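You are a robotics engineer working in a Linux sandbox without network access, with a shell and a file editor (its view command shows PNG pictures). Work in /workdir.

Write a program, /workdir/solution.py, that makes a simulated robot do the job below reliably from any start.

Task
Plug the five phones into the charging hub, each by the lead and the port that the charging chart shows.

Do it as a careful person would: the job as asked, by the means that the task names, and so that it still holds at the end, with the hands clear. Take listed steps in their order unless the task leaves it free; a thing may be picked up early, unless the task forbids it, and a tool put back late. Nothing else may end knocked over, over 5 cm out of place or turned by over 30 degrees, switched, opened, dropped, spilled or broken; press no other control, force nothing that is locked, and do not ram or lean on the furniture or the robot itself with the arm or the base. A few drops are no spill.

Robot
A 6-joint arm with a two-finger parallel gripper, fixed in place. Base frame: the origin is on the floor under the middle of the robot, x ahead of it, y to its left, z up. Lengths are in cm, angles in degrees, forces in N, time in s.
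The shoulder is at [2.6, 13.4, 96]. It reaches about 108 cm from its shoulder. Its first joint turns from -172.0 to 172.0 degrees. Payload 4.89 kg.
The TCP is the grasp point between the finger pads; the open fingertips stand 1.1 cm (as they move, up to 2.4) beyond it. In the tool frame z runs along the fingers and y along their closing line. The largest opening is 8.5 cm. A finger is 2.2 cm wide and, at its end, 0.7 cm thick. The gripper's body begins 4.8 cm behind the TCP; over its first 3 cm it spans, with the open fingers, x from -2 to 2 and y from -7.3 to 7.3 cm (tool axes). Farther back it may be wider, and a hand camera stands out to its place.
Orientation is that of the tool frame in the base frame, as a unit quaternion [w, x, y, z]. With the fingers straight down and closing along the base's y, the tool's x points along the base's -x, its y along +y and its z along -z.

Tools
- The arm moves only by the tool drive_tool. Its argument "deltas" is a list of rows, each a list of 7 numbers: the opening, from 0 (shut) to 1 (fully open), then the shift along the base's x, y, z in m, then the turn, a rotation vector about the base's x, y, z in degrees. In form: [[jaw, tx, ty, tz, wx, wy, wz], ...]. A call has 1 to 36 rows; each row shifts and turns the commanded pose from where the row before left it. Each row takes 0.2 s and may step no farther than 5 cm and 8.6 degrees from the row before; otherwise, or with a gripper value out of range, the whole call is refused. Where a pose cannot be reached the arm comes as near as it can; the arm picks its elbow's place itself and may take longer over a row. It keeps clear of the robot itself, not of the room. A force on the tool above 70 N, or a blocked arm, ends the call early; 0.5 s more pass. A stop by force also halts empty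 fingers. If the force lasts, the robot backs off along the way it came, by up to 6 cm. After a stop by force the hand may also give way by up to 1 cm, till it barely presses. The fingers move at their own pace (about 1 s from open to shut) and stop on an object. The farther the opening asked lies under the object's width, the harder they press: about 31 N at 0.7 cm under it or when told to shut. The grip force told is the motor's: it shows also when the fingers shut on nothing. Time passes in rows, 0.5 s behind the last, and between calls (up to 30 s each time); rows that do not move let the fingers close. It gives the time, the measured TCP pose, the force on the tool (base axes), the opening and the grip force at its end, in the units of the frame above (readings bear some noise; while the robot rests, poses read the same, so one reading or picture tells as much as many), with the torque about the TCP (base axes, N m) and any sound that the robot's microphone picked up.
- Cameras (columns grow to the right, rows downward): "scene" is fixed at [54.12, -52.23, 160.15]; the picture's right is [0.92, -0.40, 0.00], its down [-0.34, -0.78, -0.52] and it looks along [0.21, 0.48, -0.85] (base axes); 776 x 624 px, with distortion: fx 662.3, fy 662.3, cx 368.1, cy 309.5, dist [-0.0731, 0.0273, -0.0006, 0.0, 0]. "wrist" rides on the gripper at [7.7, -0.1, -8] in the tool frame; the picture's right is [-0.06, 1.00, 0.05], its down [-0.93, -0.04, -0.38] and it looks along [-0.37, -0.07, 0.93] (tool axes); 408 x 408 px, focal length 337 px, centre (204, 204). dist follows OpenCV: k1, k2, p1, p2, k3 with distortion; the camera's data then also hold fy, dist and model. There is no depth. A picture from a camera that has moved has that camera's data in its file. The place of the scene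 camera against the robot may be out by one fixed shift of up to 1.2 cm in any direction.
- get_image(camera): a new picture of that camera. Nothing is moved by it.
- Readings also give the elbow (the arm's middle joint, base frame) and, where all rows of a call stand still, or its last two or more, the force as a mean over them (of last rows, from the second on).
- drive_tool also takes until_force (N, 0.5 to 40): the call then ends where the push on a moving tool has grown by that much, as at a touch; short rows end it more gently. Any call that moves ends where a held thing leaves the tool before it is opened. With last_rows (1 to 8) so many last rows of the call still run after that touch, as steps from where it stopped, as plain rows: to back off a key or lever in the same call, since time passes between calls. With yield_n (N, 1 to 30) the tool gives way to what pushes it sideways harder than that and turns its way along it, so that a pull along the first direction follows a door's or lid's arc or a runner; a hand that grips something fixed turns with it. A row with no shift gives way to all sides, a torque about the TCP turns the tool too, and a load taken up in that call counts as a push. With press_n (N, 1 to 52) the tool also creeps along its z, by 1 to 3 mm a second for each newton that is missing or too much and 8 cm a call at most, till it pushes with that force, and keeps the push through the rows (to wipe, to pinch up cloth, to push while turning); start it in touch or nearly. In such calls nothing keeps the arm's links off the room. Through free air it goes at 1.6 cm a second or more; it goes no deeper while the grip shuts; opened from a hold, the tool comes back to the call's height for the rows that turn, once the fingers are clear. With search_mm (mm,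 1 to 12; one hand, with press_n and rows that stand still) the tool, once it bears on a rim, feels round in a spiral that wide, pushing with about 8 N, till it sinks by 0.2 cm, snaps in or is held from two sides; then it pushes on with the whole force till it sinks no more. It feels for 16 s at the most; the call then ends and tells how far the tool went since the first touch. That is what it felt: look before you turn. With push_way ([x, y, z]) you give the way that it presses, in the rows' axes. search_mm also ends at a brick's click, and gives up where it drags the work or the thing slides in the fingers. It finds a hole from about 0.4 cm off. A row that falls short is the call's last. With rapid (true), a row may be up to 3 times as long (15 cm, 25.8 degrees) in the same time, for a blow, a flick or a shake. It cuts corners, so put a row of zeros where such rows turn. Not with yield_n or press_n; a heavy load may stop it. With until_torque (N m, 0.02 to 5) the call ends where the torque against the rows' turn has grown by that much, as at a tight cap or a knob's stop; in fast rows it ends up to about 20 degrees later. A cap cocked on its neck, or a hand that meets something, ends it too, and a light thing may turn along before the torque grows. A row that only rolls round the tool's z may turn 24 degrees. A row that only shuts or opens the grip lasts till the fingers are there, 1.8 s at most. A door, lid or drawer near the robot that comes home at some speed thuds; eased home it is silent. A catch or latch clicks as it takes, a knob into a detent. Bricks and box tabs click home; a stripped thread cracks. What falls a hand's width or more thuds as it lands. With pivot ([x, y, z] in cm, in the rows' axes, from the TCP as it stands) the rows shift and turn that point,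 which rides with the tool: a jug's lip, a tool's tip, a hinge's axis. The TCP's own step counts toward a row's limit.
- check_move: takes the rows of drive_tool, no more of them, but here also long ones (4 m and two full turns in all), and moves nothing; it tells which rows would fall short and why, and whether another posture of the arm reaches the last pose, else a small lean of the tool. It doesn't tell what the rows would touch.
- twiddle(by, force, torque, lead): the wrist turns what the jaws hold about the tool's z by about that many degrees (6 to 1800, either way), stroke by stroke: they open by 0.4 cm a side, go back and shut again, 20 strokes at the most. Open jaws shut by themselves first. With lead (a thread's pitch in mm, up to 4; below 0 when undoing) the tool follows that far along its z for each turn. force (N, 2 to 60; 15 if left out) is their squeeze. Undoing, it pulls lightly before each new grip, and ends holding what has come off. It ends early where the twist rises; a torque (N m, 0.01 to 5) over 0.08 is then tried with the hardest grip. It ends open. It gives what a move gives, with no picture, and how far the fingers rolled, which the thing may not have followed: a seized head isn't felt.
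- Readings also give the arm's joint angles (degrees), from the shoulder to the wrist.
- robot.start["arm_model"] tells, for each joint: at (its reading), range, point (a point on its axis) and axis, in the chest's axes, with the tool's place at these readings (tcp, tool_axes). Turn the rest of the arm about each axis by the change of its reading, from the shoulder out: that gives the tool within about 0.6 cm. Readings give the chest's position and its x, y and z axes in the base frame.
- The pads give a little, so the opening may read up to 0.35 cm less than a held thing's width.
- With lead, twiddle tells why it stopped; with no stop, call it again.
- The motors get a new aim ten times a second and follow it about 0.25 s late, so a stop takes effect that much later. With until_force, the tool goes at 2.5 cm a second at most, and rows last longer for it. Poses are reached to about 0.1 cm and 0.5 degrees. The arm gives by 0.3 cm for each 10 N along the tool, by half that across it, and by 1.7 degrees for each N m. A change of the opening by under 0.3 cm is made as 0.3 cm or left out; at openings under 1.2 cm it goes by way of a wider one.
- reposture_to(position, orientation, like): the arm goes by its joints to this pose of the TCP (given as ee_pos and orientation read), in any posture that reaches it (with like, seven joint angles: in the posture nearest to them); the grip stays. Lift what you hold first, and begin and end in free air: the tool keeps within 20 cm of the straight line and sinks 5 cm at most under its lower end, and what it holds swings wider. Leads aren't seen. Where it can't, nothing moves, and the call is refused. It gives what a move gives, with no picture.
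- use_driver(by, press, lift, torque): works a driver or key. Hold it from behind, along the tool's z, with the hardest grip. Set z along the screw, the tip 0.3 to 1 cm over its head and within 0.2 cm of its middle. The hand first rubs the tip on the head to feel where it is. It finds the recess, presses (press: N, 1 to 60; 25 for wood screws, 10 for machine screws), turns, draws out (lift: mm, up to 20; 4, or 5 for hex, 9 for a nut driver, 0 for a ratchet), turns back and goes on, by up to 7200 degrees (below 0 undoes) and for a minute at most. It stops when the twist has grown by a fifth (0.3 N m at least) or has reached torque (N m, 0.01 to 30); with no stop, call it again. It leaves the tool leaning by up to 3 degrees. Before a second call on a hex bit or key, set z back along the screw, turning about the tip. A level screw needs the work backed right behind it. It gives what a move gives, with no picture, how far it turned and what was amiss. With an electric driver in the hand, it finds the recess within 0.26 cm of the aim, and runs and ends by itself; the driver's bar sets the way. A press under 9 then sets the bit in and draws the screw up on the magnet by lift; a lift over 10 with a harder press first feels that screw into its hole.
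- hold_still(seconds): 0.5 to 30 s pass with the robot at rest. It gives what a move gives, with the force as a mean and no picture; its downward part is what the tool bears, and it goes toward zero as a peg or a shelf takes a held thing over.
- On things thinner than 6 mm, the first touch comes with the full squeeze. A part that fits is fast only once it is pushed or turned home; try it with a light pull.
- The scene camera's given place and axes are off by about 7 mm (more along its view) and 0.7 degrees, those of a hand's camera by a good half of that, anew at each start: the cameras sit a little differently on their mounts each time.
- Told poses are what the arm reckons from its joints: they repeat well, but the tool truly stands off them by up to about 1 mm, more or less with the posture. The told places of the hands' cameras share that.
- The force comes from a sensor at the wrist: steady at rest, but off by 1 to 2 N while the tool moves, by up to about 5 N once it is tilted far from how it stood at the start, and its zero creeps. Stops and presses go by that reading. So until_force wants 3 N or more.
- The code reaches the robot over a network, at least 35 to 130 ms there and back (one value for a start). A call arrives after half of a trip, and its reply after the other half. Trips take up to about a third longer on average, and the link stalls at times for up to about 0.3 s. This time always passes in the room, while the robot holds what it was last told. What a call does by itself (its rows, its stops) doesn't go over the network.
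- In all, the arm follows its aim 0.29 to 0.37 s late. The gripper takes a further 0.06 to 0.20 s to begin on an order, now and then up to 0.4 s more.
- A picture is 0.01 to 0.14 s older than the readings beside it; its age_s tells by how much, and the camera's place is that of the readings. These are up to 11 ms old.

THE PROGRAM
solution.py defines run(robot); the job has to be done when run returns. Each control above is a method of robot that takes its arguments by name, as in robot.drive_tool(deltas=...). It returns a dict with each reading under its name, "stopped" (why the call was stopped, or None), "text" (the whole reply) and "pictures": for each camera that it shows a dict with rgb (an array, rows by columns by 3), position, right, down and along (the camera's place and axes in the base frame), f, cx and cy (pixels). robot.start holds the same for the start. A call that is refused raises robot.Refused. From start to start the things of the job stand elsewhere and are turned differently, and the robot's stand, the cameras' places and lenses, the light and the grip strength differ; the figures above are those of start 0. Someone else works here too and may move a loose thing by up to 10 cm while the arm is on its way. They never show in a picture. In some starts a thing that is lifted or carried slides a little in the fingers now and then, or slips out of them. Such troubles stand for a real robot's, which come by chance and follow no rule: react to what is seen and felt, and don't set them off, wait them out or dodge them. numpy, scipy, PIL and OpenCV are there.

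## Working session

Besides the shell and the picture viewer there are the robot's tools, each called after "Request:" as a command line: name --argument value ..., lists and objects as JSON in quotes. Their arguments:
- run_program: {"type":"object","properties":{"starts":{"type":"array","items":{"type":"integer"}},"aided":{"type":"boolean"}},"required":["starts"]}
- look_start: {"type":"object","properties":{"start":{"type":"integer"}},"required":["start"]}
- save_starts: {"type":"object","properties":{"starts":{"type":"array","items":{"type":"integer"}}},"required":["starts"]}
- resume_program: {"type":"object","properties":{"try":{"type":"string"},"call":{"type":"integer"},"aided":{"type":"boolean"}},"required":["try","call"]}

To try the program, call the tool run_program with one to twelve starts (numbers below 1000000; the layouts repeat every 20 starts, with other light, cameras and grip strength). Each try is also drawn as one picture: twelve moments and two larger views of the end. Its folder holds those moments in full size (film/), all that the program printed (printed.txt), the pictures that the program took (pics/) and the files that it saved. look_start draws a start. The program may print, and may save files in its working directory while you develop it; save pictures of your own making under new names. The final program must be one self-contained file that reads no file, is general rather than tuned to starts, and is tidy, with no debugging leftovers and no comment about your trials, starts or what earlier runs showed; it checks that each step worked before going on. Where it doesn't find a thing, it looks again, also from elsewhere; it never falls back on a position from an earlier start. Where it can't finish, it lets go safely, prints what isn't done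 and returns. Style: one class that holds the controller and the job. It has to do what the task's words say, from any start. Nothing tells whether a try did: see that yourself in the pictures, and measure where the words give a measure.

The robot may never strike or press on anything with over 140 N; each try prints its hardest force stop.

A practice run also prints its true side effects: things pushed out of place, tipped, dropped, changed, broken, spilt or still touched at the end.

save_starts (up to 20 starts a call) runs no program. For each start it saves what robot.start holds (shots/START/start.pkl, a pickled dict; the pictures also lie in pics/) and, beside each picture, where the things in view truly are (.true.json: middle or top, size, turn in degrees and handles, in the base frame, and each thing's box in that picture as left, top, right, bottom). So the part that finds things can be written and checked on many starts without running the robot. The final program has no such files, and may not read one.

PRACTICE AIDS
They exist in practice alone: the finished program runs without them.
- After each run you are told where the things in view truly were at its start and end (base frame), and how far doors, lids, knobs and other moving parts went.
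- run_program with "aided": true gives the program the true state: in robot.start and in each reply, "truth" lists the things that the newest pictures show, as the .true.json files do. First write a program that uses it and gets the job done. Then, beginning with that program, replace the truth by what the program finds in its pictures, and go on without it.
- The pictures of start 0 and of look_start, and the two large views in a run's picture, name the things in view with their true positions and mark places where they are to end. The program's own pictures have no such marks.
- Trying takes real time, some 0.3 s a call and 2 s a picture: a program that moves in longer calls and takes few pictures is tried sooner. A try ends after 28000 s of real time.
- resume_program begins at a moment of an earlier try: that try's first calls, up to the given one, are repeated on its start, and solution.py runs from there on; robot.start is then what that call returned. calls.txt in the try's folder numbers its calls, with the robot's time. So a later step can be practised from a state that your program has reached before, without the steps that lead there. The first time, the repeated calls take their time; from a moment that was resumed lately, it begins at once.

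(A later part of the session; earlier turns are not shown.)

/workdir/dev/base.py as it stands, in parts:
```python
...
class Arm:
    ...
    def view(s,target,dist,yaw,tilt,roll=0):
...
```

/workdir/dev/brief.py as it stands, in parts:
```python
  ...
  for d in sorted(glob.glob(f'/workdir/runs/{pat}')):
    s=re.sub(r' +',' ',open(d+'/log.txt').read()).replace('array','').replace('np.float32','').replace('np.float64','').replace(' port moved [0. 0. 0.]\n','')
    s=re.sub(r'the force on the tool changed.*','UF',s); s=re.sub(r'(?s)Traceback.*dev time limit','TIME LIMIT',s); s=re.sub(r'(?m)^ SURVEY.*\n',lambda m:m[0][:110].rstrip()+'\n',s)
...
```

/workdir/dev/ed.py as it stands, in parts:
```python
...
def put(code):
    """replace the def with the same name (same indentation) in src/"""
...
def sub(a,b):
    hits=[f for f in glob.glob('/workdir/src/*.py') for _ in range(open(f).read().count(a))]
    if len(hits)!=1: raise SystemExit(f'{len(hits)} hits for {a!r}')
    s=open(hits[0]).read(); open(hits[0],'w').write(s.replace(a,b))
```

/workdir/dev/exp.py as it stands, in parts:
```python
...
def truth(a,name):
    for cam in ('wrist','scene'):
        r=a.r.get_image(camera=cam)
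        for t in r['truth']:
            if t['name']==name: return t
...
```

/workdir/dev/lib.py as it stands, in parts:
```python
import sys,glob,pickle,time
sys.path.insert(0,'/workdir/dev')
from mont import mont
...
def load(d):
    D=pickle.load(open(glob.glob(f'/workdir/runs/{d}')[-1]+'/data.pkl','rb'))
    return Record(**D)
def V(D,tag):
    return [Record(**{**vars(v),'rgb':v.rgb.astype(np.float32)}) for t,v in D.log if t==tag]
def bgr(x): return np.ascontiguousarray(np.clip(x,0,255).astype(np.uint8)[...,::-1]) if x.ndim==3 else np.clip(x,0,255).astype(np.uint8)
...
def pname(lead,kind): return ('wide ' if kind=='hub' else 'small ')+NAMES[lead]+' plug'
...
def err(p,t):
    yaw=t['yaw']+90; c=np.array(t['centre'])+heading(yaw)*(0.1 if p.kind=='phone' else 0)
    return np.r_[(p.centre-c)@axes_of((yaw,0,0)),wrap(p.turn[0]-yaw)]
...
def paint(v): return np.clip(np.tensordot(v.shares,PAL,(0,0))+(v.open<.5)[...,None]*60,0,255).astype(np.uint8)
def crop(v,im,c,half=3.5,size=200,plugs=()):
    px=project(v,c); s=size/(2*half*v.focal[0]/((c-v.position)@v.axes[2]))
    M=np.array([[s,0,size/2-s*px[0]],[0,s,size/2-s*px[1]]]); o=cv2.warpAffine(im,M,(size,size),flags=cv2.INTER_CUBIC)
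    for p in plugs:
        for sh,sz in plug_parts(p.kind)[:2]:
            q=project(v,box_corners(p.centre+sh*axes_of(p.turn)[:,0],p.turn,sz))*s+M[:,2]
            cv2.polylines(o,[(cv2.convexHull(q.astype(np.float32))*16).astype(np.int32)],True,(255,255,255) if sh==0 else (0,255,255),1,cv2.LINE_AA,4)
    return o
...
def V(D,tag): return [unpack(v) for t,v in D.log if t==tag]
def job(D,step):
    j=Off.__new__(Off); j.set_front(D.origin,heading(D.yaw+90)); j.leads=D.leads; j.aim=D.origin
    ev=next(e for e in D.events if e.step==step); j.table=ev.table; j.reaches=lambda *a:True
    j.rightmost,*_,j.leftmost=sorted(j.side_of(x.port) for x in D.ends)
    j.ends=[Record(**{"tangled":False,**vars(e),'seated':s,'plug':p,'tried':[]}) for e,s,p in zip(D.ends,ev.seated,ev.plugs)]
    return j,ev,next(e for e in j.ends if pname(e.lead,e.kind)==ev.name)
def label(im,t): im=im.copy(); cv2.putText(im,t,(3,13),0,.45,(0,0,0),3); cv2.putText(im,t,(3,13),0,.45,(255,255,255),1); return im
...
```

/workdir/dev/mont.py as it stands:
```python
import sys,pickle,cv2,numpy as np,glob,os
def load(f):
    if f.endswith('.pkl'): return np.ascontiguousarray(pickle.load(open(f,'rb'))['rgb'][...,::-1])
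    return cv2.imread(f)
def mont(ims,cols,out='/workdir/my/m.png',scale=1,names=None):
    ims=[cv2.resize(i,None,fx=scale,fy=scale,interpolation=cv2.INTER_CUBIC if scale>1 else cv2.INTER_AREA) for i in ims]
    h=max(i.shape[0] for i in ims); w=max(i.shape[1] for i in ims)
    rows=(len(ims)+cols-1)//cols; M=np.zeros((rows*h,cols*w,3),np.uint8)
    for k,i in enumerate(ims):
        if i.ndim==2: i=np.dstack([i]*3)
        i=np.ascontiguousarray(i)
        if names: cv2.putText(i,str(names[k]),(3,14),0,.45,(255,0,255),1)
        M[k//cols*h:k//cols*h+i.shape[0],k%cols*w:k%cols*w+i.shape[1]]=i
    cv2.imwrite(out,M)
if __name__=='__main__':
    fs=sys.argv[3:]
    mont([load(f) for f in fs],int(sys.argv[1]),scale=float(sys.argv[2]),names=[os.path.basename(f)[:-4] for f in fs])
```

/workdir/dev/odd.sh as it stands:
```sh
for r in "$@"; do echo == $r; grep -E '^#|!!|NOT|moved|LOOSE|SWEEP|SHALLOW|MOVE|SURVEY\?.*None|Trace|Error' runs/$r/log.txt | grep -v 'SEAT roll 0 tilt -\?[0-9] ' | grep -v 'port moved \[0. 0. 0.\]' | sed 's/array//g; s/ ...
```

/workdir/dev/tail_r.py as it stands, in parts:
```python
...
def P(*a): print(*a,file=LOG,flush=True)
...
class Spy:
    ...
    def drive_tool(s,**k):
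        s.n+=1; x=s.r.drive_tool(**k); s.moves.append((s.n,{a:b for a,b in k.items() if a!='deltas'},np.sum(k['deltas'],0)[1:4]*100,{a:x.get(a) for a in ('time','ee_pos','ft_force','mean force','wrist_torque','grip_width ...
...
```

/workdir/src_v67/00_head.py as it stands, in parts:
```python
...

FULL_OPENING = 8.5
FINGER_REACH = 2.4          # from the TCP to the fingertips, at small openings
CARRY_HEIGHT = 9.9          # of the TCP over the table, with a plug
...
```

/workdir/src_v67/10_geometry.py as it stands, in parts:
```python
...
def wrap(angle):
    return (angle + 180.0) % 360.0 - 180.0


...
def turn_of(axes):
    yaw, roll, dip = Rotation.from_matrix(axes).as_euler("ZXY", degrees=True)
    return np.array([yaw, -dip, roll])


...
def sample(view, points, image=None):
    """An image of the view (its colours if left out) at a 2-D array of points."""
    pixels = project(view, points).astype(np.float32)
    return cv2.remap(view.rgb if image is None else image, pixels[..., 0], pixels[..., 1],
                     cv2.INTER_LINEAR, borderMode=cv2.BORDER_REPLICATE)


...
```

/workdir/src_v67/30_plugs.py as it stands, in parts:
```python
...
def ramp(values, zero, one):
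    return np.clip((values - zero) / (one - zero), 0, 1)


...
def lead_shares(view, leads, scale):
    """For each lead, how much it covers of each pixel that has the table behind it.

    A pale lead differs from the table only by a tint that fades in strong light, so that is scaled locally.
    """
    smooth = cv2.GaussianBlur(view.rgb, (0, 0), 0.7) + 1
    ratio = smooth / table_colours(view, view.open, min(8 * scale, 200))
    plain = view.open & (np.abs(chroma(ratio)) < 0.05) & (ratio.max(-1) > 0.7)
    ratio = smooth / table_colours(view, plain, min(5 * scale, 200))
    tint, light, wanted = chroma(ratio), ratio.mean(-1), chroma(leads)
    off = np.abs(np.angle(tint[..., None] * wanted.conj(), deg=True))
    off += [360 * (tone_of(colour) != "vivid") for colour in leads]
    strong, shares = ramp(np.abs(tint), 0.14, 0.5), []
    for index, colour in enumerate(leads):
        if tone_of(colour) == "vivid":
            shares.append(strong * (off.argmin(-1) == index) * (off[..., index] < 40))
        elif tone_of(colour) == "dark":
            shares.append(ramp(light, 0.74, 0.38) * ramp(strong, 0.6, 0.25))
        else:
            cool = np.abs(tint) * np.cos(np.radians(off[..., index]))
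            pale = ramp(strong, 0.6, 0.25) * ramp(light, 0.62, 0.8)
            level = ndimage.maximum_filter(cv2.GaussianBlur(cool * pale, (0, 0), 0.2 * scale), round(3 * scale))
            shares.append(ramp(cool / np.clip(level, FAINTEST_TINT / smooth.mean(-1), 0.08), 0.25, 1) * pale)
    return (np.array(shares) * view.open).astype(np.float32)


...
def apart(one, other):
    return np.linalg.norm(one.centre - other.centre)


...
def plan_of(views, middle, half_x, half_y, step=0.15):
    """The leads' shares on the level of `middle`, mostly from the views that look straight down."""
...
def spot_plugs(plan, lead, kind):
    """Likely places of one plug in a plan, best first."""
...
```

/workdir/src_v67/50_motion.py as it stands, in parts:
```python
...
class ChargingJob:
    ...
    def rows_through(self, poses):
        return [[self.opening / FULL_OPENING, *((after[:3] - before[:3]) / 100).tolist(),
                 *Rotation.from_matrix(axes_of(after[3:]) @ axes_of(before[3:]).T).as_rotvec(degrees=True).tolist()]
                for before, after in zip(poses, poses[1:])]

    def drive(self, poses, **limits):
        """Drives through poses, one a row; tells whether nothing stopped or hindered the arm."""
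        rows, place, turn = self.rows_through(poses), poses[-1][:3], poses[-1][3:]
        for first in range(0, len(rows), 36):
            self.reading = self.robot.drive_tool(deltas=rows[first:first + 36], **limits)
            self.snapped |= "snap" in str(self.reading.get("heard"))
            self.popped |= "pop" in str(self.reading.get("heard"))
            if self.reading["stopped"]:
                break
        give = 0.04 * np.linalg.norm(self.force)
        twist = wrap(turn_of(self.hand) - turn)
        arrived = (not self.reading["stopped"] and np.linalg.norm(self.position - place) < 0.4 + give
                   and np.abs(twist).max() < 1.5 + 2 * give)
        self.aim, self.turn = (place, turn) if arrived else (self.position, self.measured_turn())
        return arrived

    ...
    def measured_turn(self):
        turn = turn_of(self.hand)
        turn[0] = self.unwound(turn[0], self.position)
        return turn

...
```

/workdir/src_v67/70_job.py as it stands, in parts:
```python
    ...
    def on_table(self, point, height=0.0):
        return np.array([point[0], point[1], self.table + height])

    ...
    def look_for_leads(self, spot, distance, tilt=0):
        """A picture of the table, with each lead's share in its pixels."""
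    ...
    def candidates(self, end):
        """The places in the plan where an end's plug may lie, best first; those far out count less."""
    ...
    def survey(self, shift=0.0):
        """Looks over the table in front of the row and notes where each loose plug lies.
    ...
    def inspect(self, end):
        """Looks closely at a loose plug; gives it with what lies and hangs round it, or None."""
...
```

```bash
cd /workdir && sed -n '/^def V/,$p' dev/lib.py | grep -n "def V" ; tail -22 dev/lib.py; cat > /tmp/v.py <<'E'
import sys; sys.path.insert(0,'/workdir/dev')
from lib import *
from multiprocessing import Pool
def f(p):
    r=p.split('/')[-2]; D=load(r); out=[]
    for (n0,_,_,x0),(n,k,d,x) in zip(D.moves,D.moves[1:]):
        e=np.linalg.norm(np.subtract(x['ee_pos'],x0['ee_pos'])-d)
        if e>0.4 and not x['stopped'] and not x0['stopped'] and not k: out.append((n,round(e,1)))
    vs=V(D,'survey1')
    c=np.mean([(v.rgb[:250].max(-1)>252).mean() for v in vs]); c2=np.mean([(np.median(v.rgb[:250],-1)>252).mean() for v in vs])
    return r,round(c,2),round(c2,2),out
ps=[p for p in sorted(glob.glob('/workdir/runs/0*/data.pkl')) if p.split('/')[-2][:3] in ('023','026','038','040','060','067')]
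with Pool(4) as P:
    for r in P.map(f,ps):
        if r[1]>0.03 or r[3]: print(*r)
print(len(ps))
E
python3 /tmp/v.py | sed 's/np.float64//g'; nproc
```

```text
1:def V(D,tag):
42:def V(D,tag): return [unpack(v) for t,v in D.log if t==tag]
    rgb=cv2.imdecode(v.png,1).astype(np.float32)
    return Record(**{**vars(v),'rgb':rgb,'clear':np.unpackbits(v.clear).reshape(rgb.shape[:2])>0})
def V(D,tag): return [unpack(v) for t,v in D.log if t==tag]
def job(D,step):
    j=Off.__new__(Off); j.set_front(D.origin,heading(D.yaw+90)); j.leads=D.leads; j.aim=D.origin
    ev=next(e for e in D.events if e.step==step); j.table=ev.table; j.reaches=lambda *a:True
    j.rightmost,*_,j.leftmost=sorted(j.side_of(x.port) for x in D.ends)
    j.ends=[Record(**{"tangled":False,**vars(e),'seated':s,'plug':p,'tried':[]}) for e,s,p in zip(D.ends,ev.seated,ev.plugs)]
    return j,ev,next(e for e in j.ends if pname(e.lead,e.kind)==ev.name)
def label(im,t): im=im.copy(); cv2.putText(im,t,(3,13),0,.45,(0,0,0),3); cv2.putText(im,t,(3,13),0,.45,(255,255,255),1); return im
def event_pics(D,step,size=300,n=3,tilted=True):
    ev=next(e for e in D.events if e.step==step); vs=V(D,f'close{step}'); R=lambda v:cv2.resize(bgr(v.rgb)[::-1,::-1],(size,size),interpolation=cv2.INTER_AREA)
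    if ev.scene is None: im=R(vs[0])
    else:
        ev.scene.views=vs; im=topview(ev.scene,ev.table,size); g=ev.grasp; c=ev.scene.plug.centre; half=6.5
        px=lambda p:(int((c[1]-p[1]+half)/2/half*size),int((c[0]-p[0]+half)/2/half*size))
        for p in ev.scene.plug.cord: cv2.circle(im,px(p),2,(0,0,0),1)
        if g:
            for s in (-1,1): cv2.polylines(im,[np.array([px(g.tips+x*heading(g.turn[0])+s*(g.opening/2+y)*heading(g.turn[0]+90)) for x,y in ((-1.1,0),(1.1,0),(1.1,.7),(-1.1,.7))])],True,(0,0,255),1)
            if g.entry is not None: cv2.circle(im,px(g.entry),5,(0,0,255),1)
    hs=[R(v) for v in V(D,f'hand{step}')][:n]
    return [label(im,f'{step} {ev.name}')]+[R(vs[2])]*tilted+hs+[np.zeros_like(im)]*(n-len(hs))
023_start105 0.06 0.0 []
023_start107 0.37 0.04 []
023_start115 nan nan [(63, (3.7)), (64, (4.6)), (73, (10.0)), (74, (10.4)), (83, (16.3)), (84, (16.5)), (93, (22.7)), (94, (22.7)), (103, (29.0)), (104, (29.0)), (113, (35.2)), (114, (35.3)), (123, (41.5)), (124, (41.6)), (133, (47.8)), (134, (47.8)), (143, (52.7)), (144, (52.8)), (153, (46.3)), (154, (46.5)), (163, (40.0)), (164, (40.1)), (173, (33.6)), (174, (33.8)), (183, (27.3)), (184, (27.5)), (193, (20.9)), (194, (21.3)), (203, (14.6)), (204, (15.1)), (213, (8.4)), (214, (9.2)), (223, (2.6)), (224, (4.6)), (330, (2.9)), (331, (3.0)), (340, (8.6)), (341, (8.7)), (350, (14.8)), (351, (14.8)), (360, (20.9)), (361, (21.0)), (370, (27.1)), (371, (27.1)), (380, (33.3)), (381, (33.4)), (390, (39.4)), (391, (39.4)), (400, (45.7)), (401, (45.7)), (410, (51.8)), (411, (51.9))]
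023_start4012 0.01 0.01 [(690, (2.5)), (1025, (0.4))]
026_start215 0.0 0.0 [(777, (0.6)), (778, (0.6)), (779, (1.9)), (780, (3.4)), (781, (1.8)), (782, (3.8)), (783, (5.8)), (784, (7.8)), (785, (9.8)), (786, (12.8)), (787, (16.8)), (788, (22.8)), (789, (30.8)), (790, (41.2))]
026_start4000 0.0 0.0 [(793, (1.0))]
026_start4003 0.0 0.0 [(574, (0.7)), (575, (0.7)), (576, (2.1)), (577, (3.5)), (578, (5.4)), (579, (7.4)), (580, (9.4)), (581, (11.4)), (582, (13.4)), (583, (16.4)), (584, (20.4)), (585, (26.4)), (586, (34.4)), (587, (44.8)), (591, (61.2)), (592, (16.3))]
026_start4008 0.0 0.0 [(572, (0.4))]
026_start4018 0.12 0.11 []
038_start4017 0.0 0.0 [(146, (12.2))]
038_start6010 0.35 0.01 []
038_start6011 0.17 0.15 []
040_start7002 0.31 0.17 []
040_start7003 0.0 0.0 [(1241, (1.2))]
040_start7012 0.0 0.0 [(622, (1.2))]
040_start7017 0.0 0.0 [(146, (12.5))]
040_start7019 0.31 0.05 []
060_start8014 0.0 0.0 [(332, (0.7))]
060_start8032 0.12 0.05 [(736, (4.0))]
060_start9006 0.01 0.01 [(192, (0.5)), (196, (0.7)), (302, (0.9))]
060_start9017 0.0 0.0 [(143, (12.5))]
067_start10000 0.32 0.24 []
067_start10003 0.08 0.01 []
067_start10004 0.0 0.0 [(614, (9.8))]
067_start10005 0.0 0.0 [(288, (0.9))]
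067_start10009 0.07 0.0 []
067_start10011 0.68 0.39 [(575, (26.8)), (576, (44.1))]
72
2
numpy/_core/fromnumeric.py:3860: RuntimeWarning: Mean of empty slice.
  return _methods._mean(a, axis=axis, dtype=dtype,
numpy/_core/_methods.py:144: RuntimeWarning: invalid value encountered in scalar divide
  ret = ret.dtype.type(ret / rcount)
```

```bash
cd /workdir && cat > /tmp/v.py <<'E'
import sys; sys.path.insert(0,'/workdir/dev')
from lib import *
for r,c in (('060_start9017',143),('067_start10004',614),('060_start8032',736)):
  D=load(r); print(r,D.origin,D.table)
  M=D.moves; i=next(i for i,m in enumerate(M) if m[0]==c)
  for n,k,d,x in M[i-2:i+4]: print('  ',n,k,d,x['time'],x['ee_pos'],x['heard'],(x['stopped'] or '')[:50])
D=load('067_start10011'); ims=[]
def shares(D,v,dist):
    j,_,_=job(D,D.events[0].step); j.look_at=lambda *a,**k:v; return j.look_for_leads(D.origin,dist)
for tag,i,d in (('survey6',0,38),('survey6',1,38),('survey6',2,38),('close61',0,22.5),('close81',0,22.5),('close101',0,22.5)):
    v=shares(D,V(D,tag)[i],d)
    ims+=[label(cv2.resize(bgr(v.rgb)[::-1,::-1],(320,320)),f'{tag} {i}'),cv2.resize(paint(v)[::-1,::-1],(320,320))]
mont(ims,4); print(D.leads[2])
for tag in ('survey6','close81'):
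  for v in V(D,tag):
    for k,t in v.truth.items():
        if 'grey plug' in k:
            c=np.array(t['centre'])+[0,0,.4]
            print(tag,k,sample(v,c[None,None])[0,0],sample(v,(c+[-1,2.5,-.8])[None,None])[0,0],sample(v,(c+[-1,-2.5,-.8])[None,None])[0,0])
E
python3 /tmp/v.py
```

```text
060_start9017 [90.47  7.26 77.87] 73.69999999999999
   132 {} [0. 0. 8.] 145.8 [82.94, 15.57, 122.55] None 
   133 {} [ 0.   0.  10.4] 148.5 [82.98, 15.58, 133.0] None 
   143 {} [-9.28 21.7  -0.4 ] 153.9 [78.49, 25.76, 132.74] None 
   144 {} [-0.04  0.1  -0.  ] 155.0 [78.46, 25.89, 132.74] None 
   145 {} [ -8.56 -15.33 -31.15] 163.0 [69.84, 10.44, 101.53] None 
   146 {} [ 13.42  -0.11 -12.9 ] 165.5 [83.29, 10.42, 88.61] None 
067_start10004 [89.67 11.75 77.47] 73.28999999999999
   603 {} [0. 0. 8.] 711.6 [82.63, 28.38, 122.16] None 
   604 {} [ 0.   0.  10.4] 714.2 [82.66, 28.39, 132.59] None 
   614 {} [-11.8   12.25  -0.4 ] 718.7 [77.51, 33.45, 132.26] None 
   615 {} [-0.05  0.06 -0.  ] 719.7 [77.55, 33.55, 132.31] None 
   616 {} [-10.62 -19.07 -29.13] 727.5 [66.84, 14.51, 103.07] None 
   617 {} [ 15.4   -0.02 -14.92] 730.4 [82.19, 14.46, 88.21] None 
060_start8032 [85.29 12.78 77.03] 72.86999999999999
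   725 {} [0. 0. 8.] 915.9 [73.66, 42.14, 121.89] None 
   726 {} [ 0.   0.  10.4] 918.5 [73.65, 42.14, 132.35] None 
   736 {} [-7.41 -0.5  -0.4 ] 923.8 [70.19, 41.75, 132.11] None 
   737 {} [-0.03 -0.   -0.  ] 924.8 [70.1, 41.77, 132.04] None 
   738 {} [ -6.59 -26.97 -30.31] 932.7 [63.68, 14.85, 101.76] None 
   739 {} [ 14.42   0.63 -13.88] 935.4 [78.04, 15.48, 87.88] None 
[0.57 0.61 0.66]
survey6 wide grey plug [246.31 228.66 213.66] [253.37 253.37 223.  ] [254.97 254.31 234.22]
survey6 small grey plug [218.07 204.16 190.12] [255.   225.62 195.46] [250.17 212.55 186.22]
survey6 wide grey plug [252.42 234.16 219.14] [255.   254.97 231.93] [254.7  254.59 240.34]
survey6 small grey plug [210.23 195.33 183.01] [254.88 229.84 199.59] [248.79 212.75 186.53]
survey6 wide grey plug [234.   193.   167.47] [254.94 250.91 218.88] [215.31 181.25 156.81]
survey6 small grey plug [115.66 100.44  88.66] [154.25 132.38 115.75] [154.56 132.59 115.94]
survey6 wide grey plug [248.16 206.31 181.  ] [253.59 213.   187.  ] [253.91 213.   187.  ]
survey6 small grey plug [93.16 82.   71.16] [116.   101.69  88.  ] [116.   101.62  88.  ]
survey6 wide grey plug [133.06  31.69  28.34] [197.38  48.03  46.03] [196.25  47.19  45.19]
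survey6 small grey plug [190.62  33.38  25.75] [220.03  33.84  25.31] [223.09  36.53  27.94]
close81 wide grey plug [211.   193.58 181.53] [254.29 222.27 193.54] [254.   228.97 199.  ]
close81 small grey plug [172.19 160.52 149.67] [226.23 188.74 163.91] [205.16 173.84 152.16]
close81 wide grey plug [198.06 183.22 170.53] [254.61 214.61 187.16] [254.66 213.67 185.71]
close81 small grey plug [88.19 78.12 68.19] [103.84  92.84  79.84] [103.    93.81  79.91]
close81 wide grey plug [228.79 211.79 195.5 ] [254.5  243.47 211.03] [255.   242.15 210.93]
close81 small grey plug [143.97 133.41 121.97] [241.58 202.98 174.42] [214.62 176.81 155.81]
close81 wide grey plug [233.03 214.53 199.59] [253.83 245.81 211.83] [255.   255.   224.06]
close81 small grey plug [200.06 186.93 173.06] [253.78 219.09 189.22] [233.28 197.94 172.97]
```

View /workdir/my/m.png

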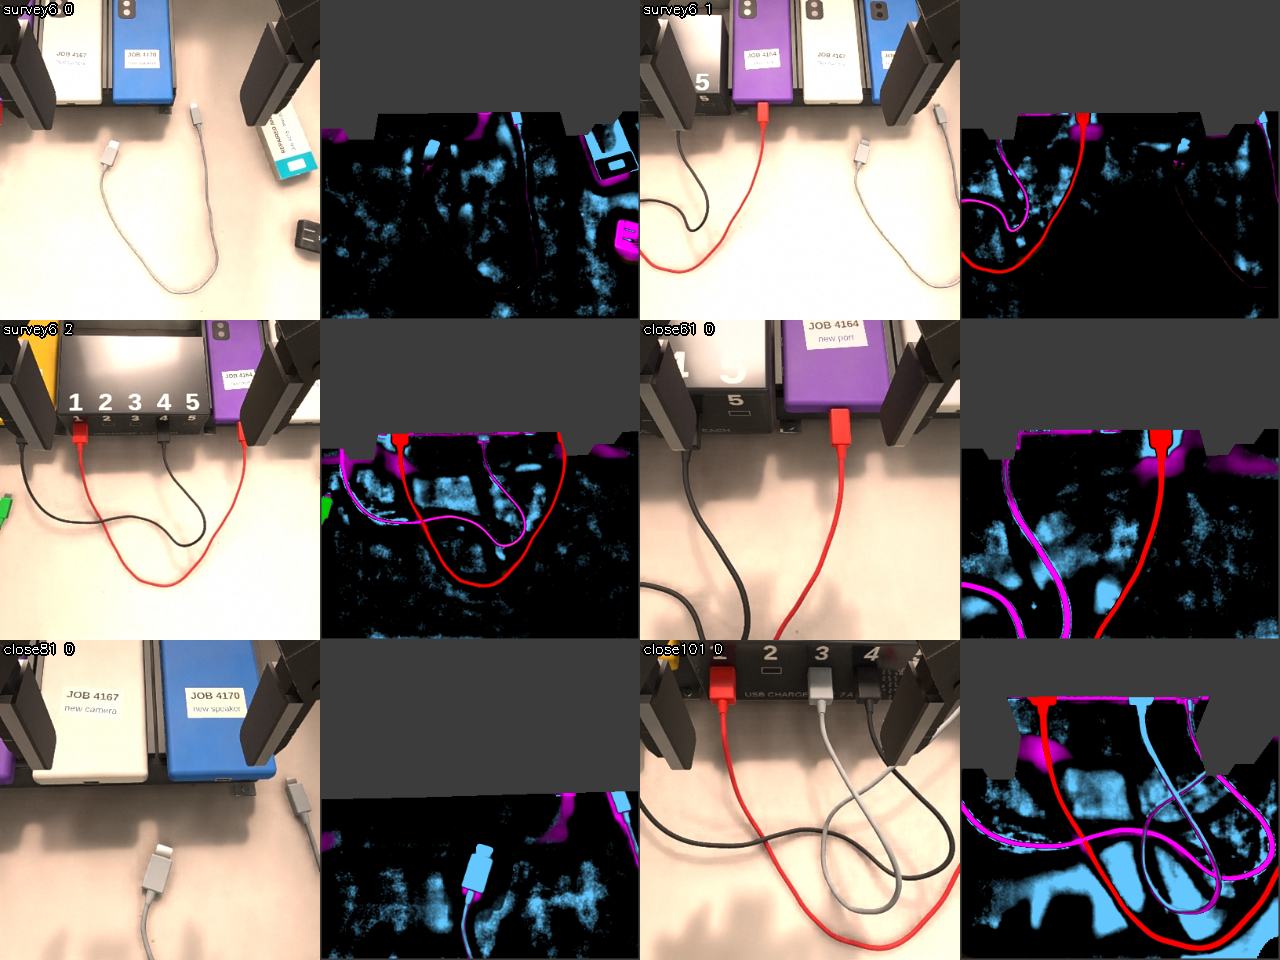

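```bash
cd /workdir && sed -n 119,214p src/30_plugs.py && cat > dev/g1.py <<'E'
# grey plug scores in the first survey: true vs best phantom
from lib import *
from multiprocessing import Pool
def f(a):
    r,st=a; D=load(r); ev=next(e for e in D.events if e.step//10==st); j,_,_=job(D,ev.step); vs=V(D,f'survey{st}'); T={}
    for e in j.ends: e.empty_spots=[]
    for v in vs: T.update(v.truth)
    j.q=vs; j.last_taken=[]; j.survey(); out=[]
    for e in j.ends:
        if e.lead==2 and not e.seated and pname(2,e.kind) in T:
            c=j.candidates(e); ts=[np.array(T[pname(2,k)]['centre']) for k in ('hub','phone') if pname(2,k) in T]; t=np.array(T[pname(2,e.kind)]['centre'])
            out.append((max([p.score for p in c if np.linalg.norm(p.centre-t)<1.5],default=0),max([p.score for p in c if min(np.linalg.norm(p.centre-u) for u in ts)>2.5],default=0)))
    bad=[pname(e.lead,e.kind) for e in j.ends if not e.seated and pname(e.lead,e.kind) in T and (not e.plug or np.linalg.norm(e.plug.centre-T[pname(e.lead,e.kind)]['centre'])>1.5)]
    return a,np.array(out),bad
if __name__=='__main__':
    rs=[p.split('/')[-2] for p in sorted(glob.glob('/workdir/runs/0*/data.pkl')) if p.split('/')[-2][:3] in ('038','040','060','067')]
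    A=[(r,1) for r in rs]+[('067_start10011',s) for s in (5,6,7,8)]
    with Pool(2) as P: R=P.map(f,A)
    pickle.dump(R,open(f'/tmp/g1_{sys.argv[1]}.pkl','wb'))
    for a,o,b in R:
        if b or (o[:,0]-o[:,1]).min()<0.35: print(a,o.ravel(),b)
    print('mean',np.vstack([o for a,o,b in R]).mean(0))
E
cd dev && time python3 g1.py old
```

```text
def cord_behind(plan, plug):
    """The arc along which a thin cord of the plug's colour leaves its back, and how clearly (0 to 1)."""
    yaws = plug.turn[0] + steps(20, 4)[:, None, None] + steps(18, 2)[None, :, None] * np.arange(1, 19) * 0.3
    start = plug.centre - (BODIES[plug.kind][0] / 2 + SLEEVE[0]) * heading(plug.turn[0])
    arcs, aside = start - 0.3 * np.cumsum(heading(yaws), axis=2), 0.6 * heading(yaws + 90)
    on, left, right = (read_plan(plan, plan.shares[plug.lead], line) for line in (arcs, arcs + aside, arcs - aside))
    clearness = ramp(on - np.maximum(left, right), 0.05, 0.35).mean(-1)
    best = np.unravel_index((clearness + 0.5 * on.mean(-1)).argmax(), clearness.shape)
    return arcs[best], clearness[best]


def best_pairing(choices):
    """One plug from each list, so that no two overlap and their scores add up highest."""
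    def worth(plugs):
        plugs = [plug for plug in plugs if plug]
        overlap = sum((outside_plug(one, plug_points(other) * [1, 1, 0] + one.centre[2] * UP) < -0.1).mean()
                      for one, other in itertools.permutations(plugs, 2))
        return sum(plug.score - 0.55 for plug in plugs) - 3 * overlap
    return max(itertools.product(*[plugs[:6] + [None] for plugs in choices]), key=worth)


def spot_plugs(plan, lead, kind):
    """Likely places of one plug in a plan, best first."""
    shares, margin, found = plan.shares[lead], round(3.3 / plan.step), []
    padded, yaws = np.pad(shares, margin), np.arange(-180, 180, 7.5)
    blobs, _ = ndimage.label(cv2.GaussianBlur(shares, (0, 0), 0.5 / plan.step) > 0.38)
    for rows, columns in ndimage.find_objects(blobs):
        window = padded[rows.start:rows.stop + 2 * margin, columns.start:columns.stop + 2 * margin]
        scores = np.array([cv2.matchTemplate(window, plug_pattern(kind, yaw, plan.step), cv2.TM_CCORR) for yaw in yaws])
        tops = (scores > 0.35) & (scores >= ndimage.maximum_filter(scores, 11, mode=("wrap", "nearest", "nearest")))
        for index, row, column in sorted(np.argwhere(tops), key=lambda at: -scores[tuple(at)])[:8]:
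            plug = Record(lead=lead, kind=kind, centre=plan.points[rows, columns][row, column],
                          turn=np.array([yaws[index], 0, 0]))
            plug.cord, clearness = cord_behind(plan, plug)
            plug.score = scores[index, row, column] + 0.3 * clearness
            found.append(plug)
    return sorted(found, key=lambda plug: -plug.score)


def outline_edges(view, plug, box, reach):
    """Rows (corner, next corner, pixel x, pixel y) for edges seen near the outline of the plug's body."""
    corners = project(view, box)
    scale = view.focal[0] / ((plug.centre - view.position) @ view.axes[2])
    ring = cv2.convexHull(corners.astype(np.float32), returnPoints=False)[:, 0]
    offsets, edges, tried = steps(reach, 0.025), [], 0
    for first, second in zip(ring, np.roll(ring, -1)):
        side = corners[second] - corners[first]
        count = int(np.linalg.norm(side) / scale / 0.2)
        if not count:
            continue
        outward = np.array([side[1], -side[0]]) / np.linalg.norm(side)
        outward *= np.sign(outward @ (corners[first] - corners.mean(0)))
        pixels = lattice(corners[first], outward * scale, offsets, side, (np.arange(count) + 0.5) / count)
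        across = cv2.remap(view.shares[plug.lead], pixels.astype(np.float32), None, cv2.INTER_LINEAR)
        drop = ndimage.gaussian_filter1d(-across, 2.5, order=1, mode="nearest") * 6.3
        best = (drop * np.exp(-0.7 * (offsets / reach) ** 2)).argmax(1)
        known = cv2.remap(view.open.astype(np.uint8), pixels.astype(np.float32), None, cv2.INTER_NEAREST).all(1)
        edges += [(first, second, *pixels[row, at]) for row, at in enumerate(best)
                  if known[row] and drop[row, at] > 0.2]
        tried += known.sum()
    return np.array(edges).reshape(-1, 4), tried


def fit_plug(views, plug, top_only):
    """The plug moved so that its outline lies on the edges seen; `support` tells how much of it does.

    Of a pale plug only the top stands out, for its shaded sides look like its shadow.
    """
    start, values = np.concatenate([plug.centre, plug.turn, [0.0]]), np.zeros(7)

    def box_at(pose):
        corners = box_corners(pose[:3], pose[3:6], BODIES[plug.kind] + 2 * pose[6])
        return corners[1::2] if top_only else corners

    def misses(change):
        box, result = box_at(start + change), []
        for view, (edges, _) in zip(views, seen):
            corners = project(view, box)
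            first = corners[edges[:, 0].astype(int)]
            side, offset = corners[edges[:, 1].astype(int)] - first, edges[:, 2:] - first
            scale = view.focal[0] / ((plug.centre - view.position) @ view.axes[2])
            result.append((side[:, 0] * offset[:, 1] - side[:, 1] * offset[:, 0])
                          / (np.linalg.norm(side, axis=1) + 1e-6) / scale)
        return np.concatenate(result + [change * [0.02, 0.02, 0.05, 0.001, 0.006, 0.008, 0.3]])

    def soft(squares):
        weights = np.where(np.arange(len(squares)) < len(squares) - 7, 1 / (1 + squares), 1.0)
        return np.array([np.where(weights < 1, np.log1p(squares), squares), weights, 0 * squares])

    for reach in (0.45, 0.3, 0.2):
        seen = [outline_edges(view, plug, box_at(start + values), reach) for view in views]
        fit = least_squares(misses, values, loss=soft, f_scale=0.2 * reach, max_nfev=15,
                            x_scale=[0.1, 0.1, 0.1, 4, 4, 4, 0.05])
        values = fit.x
    support = (np.abs(fit.fun[:-7]) < 0.08).sum() / max(1, sum(tried for _, tried in seen))
    return changed(plug, centre=(start + values)[:3], turn=(start + values)[3:6], swell=values[6], support=support)
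('038_start6011', 1) [1.12 0.   1.01 0.  ] ['wide orange plug', 'small orange plug']
('067_start10011', 1) [0.62 0.6  0.94 0.62] ['wide orange plug', 'small orange plug']
('067_start10011', 5) [0.82 0.59 0.99 0.61] ['wide orange plug', 'small orange plug']
('067_start10011', 6) [0.62 0.7  0.96 0.7 ] ['wide grey plug', 'wide orange plug', 'small orange plug']
('067_start10011', 7) [0.51 0.6  0.52 0.63] ['wide grey plug', 'small grey plug', 'wide orange plug', 'small orange plug']
('067_start10011', 8) [0.65 0.64 0.98 0.66] ['wide orange plug', 'small orange plug']
mean [1.07 0.23]
real	0m36.079s
user	1m7.805s
sys	0m0.929s
```

```bash
cd /workdir && cat > /tmp/e.py <<'E'
import sys; sys.path.insert(0,'/workdir/dev')
from ed import *
put('''
def table_colours(rgb, bare, window):
    """A picture as it would be with nothing on the table, from the pixels marked as bare."""
    rows, columns = np.indices(bare.shape)
    neutral, gain = ((rows + columns) % 2 * 255)[..., None], max(1, rgb.max() / 255)
    median = cv2.medianBlur(np.where(bare[..., None], rgb / gain, neutral).astype(np.uint8), 2 * int(window / 2) + 1)
    return gain * cv2.blur(median.astype(np.float32), (7, 7)) + 1
''')
sub('''def table_colours(rgb, bare, window):''','''def unclipped(view):
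    """The picture with its washed-out channels raised as far as the others and the table's colour call for."""
    peak = view.rgb.max(-1)
    sound = view.open & (peak > 150) & (peak < 245)
    if sound.sum() < 200:
        return view.rgb
    colour, washed = np.median(view.rgb[sound] / peak[sound, None], axis=0), ramp(view.rgb, 244, 252)
    levels = view.rgb / colour
    level = np.where(washed < 0.5, levels, levels.max(-1, keepdims=True)).min(-1, keepdims=True)
    return view.rgb + washed * view.open[..., None] * np.maximum(level * colour - view.rgb, 0)


def table_colours(rgb, bare, window):''')
sub('''    smooth = cv2.GaussianBlur(view.rgb, (0, 0), 0.7) + 1
    ratio = smooth / table_colours(view, view.open,''','''    rgb = unclipped(view)
    smooth = cv2.GaussianBlur(rgb, (0, 0), 0.7) + 1
    ratio = smooth / table_colours(rgb, view.open,''')
sub('table_colours(view, plain','table_colours(rgb, plain')
E
grep -q 'def unclipped' src/30_plugs.py || python3 /tmp/e.py; cat > /tmp/v.py <<'E'
import sys; sys.path.insert(0,'/workdir/dev')
from lib import *
ims=[]
def shares(D,v,dist):
    j,_,_=job(D,D.events[0].step); j.look_at=lambda *a,**k:v; return j.look_for_leads(D.origin,dist)
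for r,L in (('067_start10011',(('survey6',0,38),('survey6',1,38),('survey6',2,38),('close61',0,22.5),('close81',0,22.5),('close101',0,22.5))),('067_start10000',(('survey1',0,38),)),('040_start7002',(('survey1',0,38),))):
  D=load(r)
  for tag,i,d in L:
    vs=V(D,tag)
    if r!='067_start10011': i=int(np.argmax([(v.rgb[:250].max(-1)>252).mean() for v in vs]))
    v=shares(D,vs[i],d)
    ims+=[label(cv2.resize(bgr(unclipped(v)*.72)[::-1,::-1][120:],(320,226)),f'{tag} {i}'),cv2.resize(paint(v)[::-1,::-1][120:],(320,226))]
mont(ims,4)
E
python3 /tmp/v.py; cd dev; python3 g1.py new
```

```text
('038_start6011', 1) [1.15 0.   1.02 0.  ] ['wide orange plug', 'small orange plug']
('067_start10011', 1) [1.09 0.   0.98 0.  ] ['wide orange plug', 'small orange plug']
('067_start10011', 5) [1.13 0.   0.99 0.39] ['wide orange plug', 'small orange plug']
('067_start10011', 6) [0.97 0.   1.02 0.  ] ['wide orange plug', 'small orange plug']
('067_start10011', 7) [0.78 0.   0.91 0.  ] ['wide orange plug', 'small orange plug']
('067_start10011', 8) [1.06 0.   1.02 0.  ] ['wide orange plug', 'small orange plug']
mean [1.1  0.13]
```

View /workdir/my/m.png

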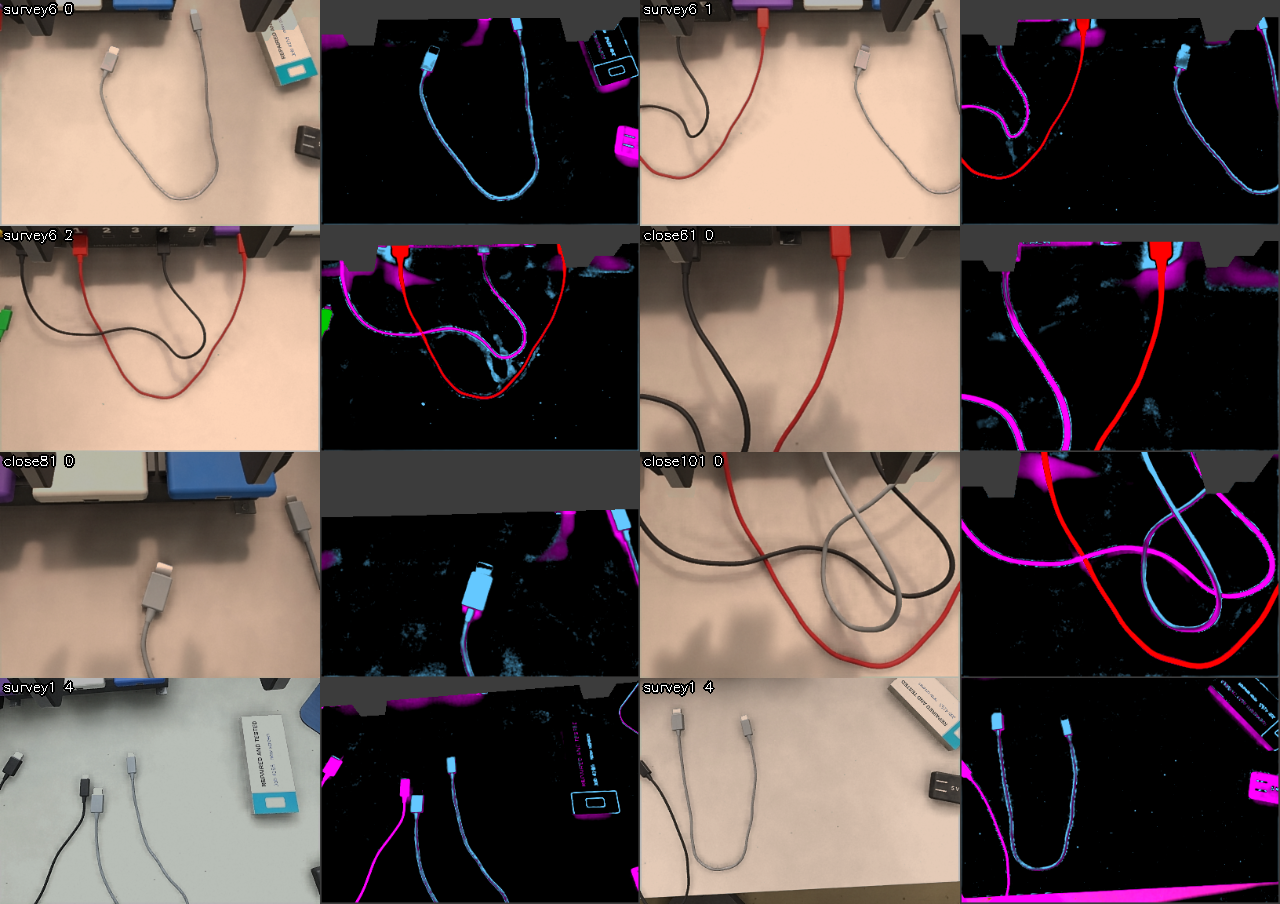

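```bash
cd /workdir && cat > /tmp/e.py <<'E'
import sys; sys.path.insert(0,'/workdir/dev')
from ed import *
put('''
def unclipped(view):
    """The picture with its washed-out channels raised as far as the others and the table's colour call for."""
    peak = view.rgb.max(-1) + 1e-3
    sound = view.open & (peak < 245)
    if not sound.any() or sound.sum() > 0.99 * view.open.sum():
        return view.rgb
    sound &= peak >= np.percentile(peak[sound], 60)
    colour, washed = np.maximum(np.median(view.rgb[sound] / peak[sound, None], axis=0), 0.5), ramp(view.rgb, 244, 252)
    levels = view.rgb / colour
    level = np.where(washed < 0.5, levels, levels.max(-1, keepdims=True)).min(-1, keepdims=True)
    return view.rgb + washed * view.open[..., None] * np.maximum(level * colour - view.rgb, 0)
''')
put('''
    def drive(self, poses, **limits):
        """Drives through poses, one a row; tells whether nothing stopped or hindered the arm."""
        if len(poses) > MOST_ROWS + 1:
            return self.drive(poses[:MOST_ROWS + 1], **limits) and self.drive(poses[MOST_ROWS:], **limits)
        self.reading = self.robot.drive_tool(deltas=self.rows_through(poses), **limits)
        self.snapped |= "snap" in str(self.reading.get("heard"))
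        self.popped |= "pop" in str(self.reading.get("heard"))
        place, turn, give = poses[-1][:3], poses[-1][3:], 0.04 * np.linalg.norm(self.force)
        twist = wrap(turn_of(self.hand) - turn)
        arrived = (not self.reading["stopped"] and np.linalg.norm(self.position - place) < 0.4 + give
                   and np.abs(twist).max() < 1.5 + 2 * give)
        self.aim, self.turn = (place, turn) if arrived else (self.position, self.measured_turn())
        return arrived
''')
sub('''FULL_OPENING = 8.5
''','''MOST_ROWS = 36              # in one call
FULL_OPENING = 8.5
''')
E
grep -q 'MOST_ROWS' src/00_head.py || python3 /tmp/e.py; cat > dev/g2.py <<'E'
# close fits of events whose pictures are washed out: stored (old) vs recomputed
from lib import *
from multiprocessing import Pool
def f(r):
    D=load(r); out=[]
    for ev in D.events:
        vs=V(D,f'close{ev.step}')
        if ev.scene is None or np.mean([(v.rgb[:250].max(-1)>245).mean() for v in vs])<0.02: continue
        T={}
        for v in vs: T.update(v.truth)
        j,_,e=job(D,ev.step); j.q=vs; s=j.inspect(e); o=ev.scene.plug
        t=T.get(pname(o.lead,o.kind))
        if t: out.append((r,ev.step,ev.name,err(o,t),o.support,s and err(s.plug,t),s and s.plug.support,len(ev.scene.lying)+len(ev.scene.hanging),s and len(s.lying)+len(s.hanging)))
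    return out
if __name__=='__main__':
    rs='038_start6010 038_start6011 040_start7002 040_start7019 060_start8032 067_start10000 067_start10003 067_start10009 067_start10011'.split()
    with Pool(2) as P: R=sum(P.map(f,rs),[])
    for x in R:
        if 'grey' in x[2] or x[5] is None or np.abs(x[3]-x[5])[:3].max()>.08: print(x[0][-5:],*x[1:4],'%.2f'%x[4],x[5],x[6] and '%.2f'%x[6],*x[7:])
    print(len(R))
E
cd dev; python3 g2.py
```

```text
t6010 51 wide grey plug [ 0.04  0.01 -0.1   0.47] 0.93 [ 0.04  0.01 -0.11  0.25] 0.99 46 38
t6010 71 small grey plug [ 0.05 -0.03 -0.03 -0.16] 0.62 [ 0.07 -0.06 -0.04 -0.27] 0.94 23 12
t6011 71 small grey plug [-0.07  0.11 -0.02 -0.06] 0.92 [-0.07  0.11 -0.02  0.27] 0.95 20 19
t7002 41 wide grey plug [ 0.02 -0.04 -0.03  0.34] 0.90 [ 0.01 -0.06 -0.03  0.64] 0.98 231 231
t7002 51 small grey plug [ 0.05 -0.07 -0.2  -0.66] 0.61 [ 0.04 -0.09 -0.18 -0.27] 0.93 0 16
t7002 71 small orange plug [ 0.05 -0.12 -0.04  0.02] 0.90 [ 0.04 -0.12  0.05 -0.35] 0.75 12 121
t7019 71 wide grey plug [ 0.   -0.02 -0.06 -0.16] 0.92 [ 0.01 -0.02 -0.06 -0.17] 1.00 23 21
t7019 81 small grey plug [-0.01 -0.03 -0.09 -0.9 ] 0.87 [-0.02 -0.05 -0.05 -0.4 ] 0.87 12 13
t8032 61 wide grey plug [-0.08 -0.03 -0.15  0.54] 0.93 [-0.08 -0.03 -0.15  0.64] 0.93 115 123
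t8032 71 small grey plug [ 0.02 -0.02 -0.16  0.22] 0.98 [ 0.02 -0.02 -0.17  0.23] 0.97 25 20
10000 51 wide grey plug [-0.06 -0.1  -0.09  0.39] 0.93 [-0.05 -0.1  -0.09  0.42] 0.92 69 67
10000 61 small grey plug [ 0.24 -0.13 -0.09 -0.51] 0.87 [ 0.24 -0.13 -0.08 -0.79] 0.87 20 16
10003 31 wide grey plug [ 0.01  0.07 -0.08 -1.05] 0.92 [ 0.01  0.07 -0.08 -0.96] 0.92 209 210
10003 51 small grey plug [-0.06 -0.03  0.08 -0.39] 0.99 [-0.06 -0.03  0.09 -0.46] 0.98 24 22
10003 131 small black plug [ 0.02 -0.22 -0.31  1.06] 0.58 [ 0.02 -0.16 -0.42  0.79] 0.58 27 29
10009 101 wide grey plug [-0.05  0.06 -0.    0.8 ] 0.95 [-0.05  0.06 -0.02  0.82] 0.94 234 231
10011 41 small black plug [-0.04 -0.3  -0.13 -4.07] 0.56 None None 618 None
10011 51 wide black plug [-0.05 -0.25 -0.06 -1.28] 0.69 [-0.18 -0.29 -0.1   2.54] 0.66 0 25
10011 61 wide grey plug [-8.51 14.   -0.18  2.43] 0.50 None None 534 None
10011 81 wide grey plug [ 0.03  0.01 -0.14 -0.66] 0.86 [ 0.03  0.01 -0.14 -0.61] 0.97 140 10
10011 101 small grey plug [  22.74    0.14   -5.94 -122.52] 0.57 None None 2187 None
10011 111 small grey plug [  22.52   -1.42   -6.13 -123.38] 0.56 None None 2888 None
10011 121 small grey plug [  22.49   -1.36   -5.92 -121.97] 0.58 None None 2642 None
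10011 131 small grey plug [  22.22   -0.85   -5.87 -114.42] 0.63 None None 2590 None
10011 151 small grey plug [   8.46    4.7    -5.77 -143.67] 0.49 None None 495 None
10011 161 wide orange plug [ 0.08 -0.01 -0.02  0.11] 0.87 [ 0.36 -0.02  0.    0.09] 0.81 608 582
78
```

```bash
cd /workdir && cat > /tmp/v.py <<'E'
import sys; sys.path.insert(0,'/workdir/dev')
import lib
from lib import *
ims=[]; new=lib.unclipped
for r,st in (('040_start7002',71),('067_start10011',41),('067_start10011',51),('067_start10011',161)):
    D=load(r); rows=[]
    for fn in (lambda v:v.rgb,new):
        lib.unclipped=fn; vs=V(D,f'close{st}'); j,ev,e=job(D,st); j.q=list(vs); s=j.inspect(e); c=ev.scene.plug.centre
        print(r,st,s and (s.plug.kind,round(s.plug.support,2),round(s.plug.swell,2)),[(p.kind,round(p.score,2),round(apart(p,e.plug),1)) for p in spot_plugs(plan_of(vs,j.on_table(c,.55),12,12),e.lead,e.kind)][:3])
        if not rows: rows+=[crop(v,bgr(v.rgb),c,3.5,108) for v in vs]
        rows+=[crop(v,paint(v),c,3.5,108) for v in vs]
    ims+=rows
mont(ims,12)
E
python3 /tmp/v.py | sed 's/np.float..//g'
```

```text
040_start7002 71 ('phone', (0.9), (-0.0)) [('phone', (1.16), (0.0)), ('phone', (0.69), (1.0))]
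040_start7002 71 ('phone', (0.75), (-0.05)) [('phone', (0.96), (0.0)), ('phone', (0.53), (1.1))]
067_start10011 41 ('phone', (0.56), (0.11)) [('phone', (0.92), (0.2)), ('phone', (0.82), (2.7)), ('phone', (0.61), (1.4))]
067_start10011 41 None [('phone', (0.92), (0.3)), ('phone', (0.82), (2.7)), ('phone', (0.62), (1.5))]
067_start10011 51 ('hub', (0.69), (0.07)) [('hub', (1.08), (0.5)), ('hub', (0.64), (0.4))]
067_start10011 51 ('hub', (0.66), (0.13)) [('hub', (1.07), (0.5)), ('hub', (0.71), (12.1)), ('hub', (0.62), (0.4))]
067_start10011 161 ('hub', (0.81), (-0.15)) [('hub', (1.16), (0.1)), ('hub', (1.04), (11.1)), ('hub', (0.67), (0.3))]
067_start10011 161 ('hub', (0.81), (-0.15)) [('hub', (1.16), (0.1)), ('hub', (1.04), (11.1)), ('hub', (0.67), (0.3))]
```

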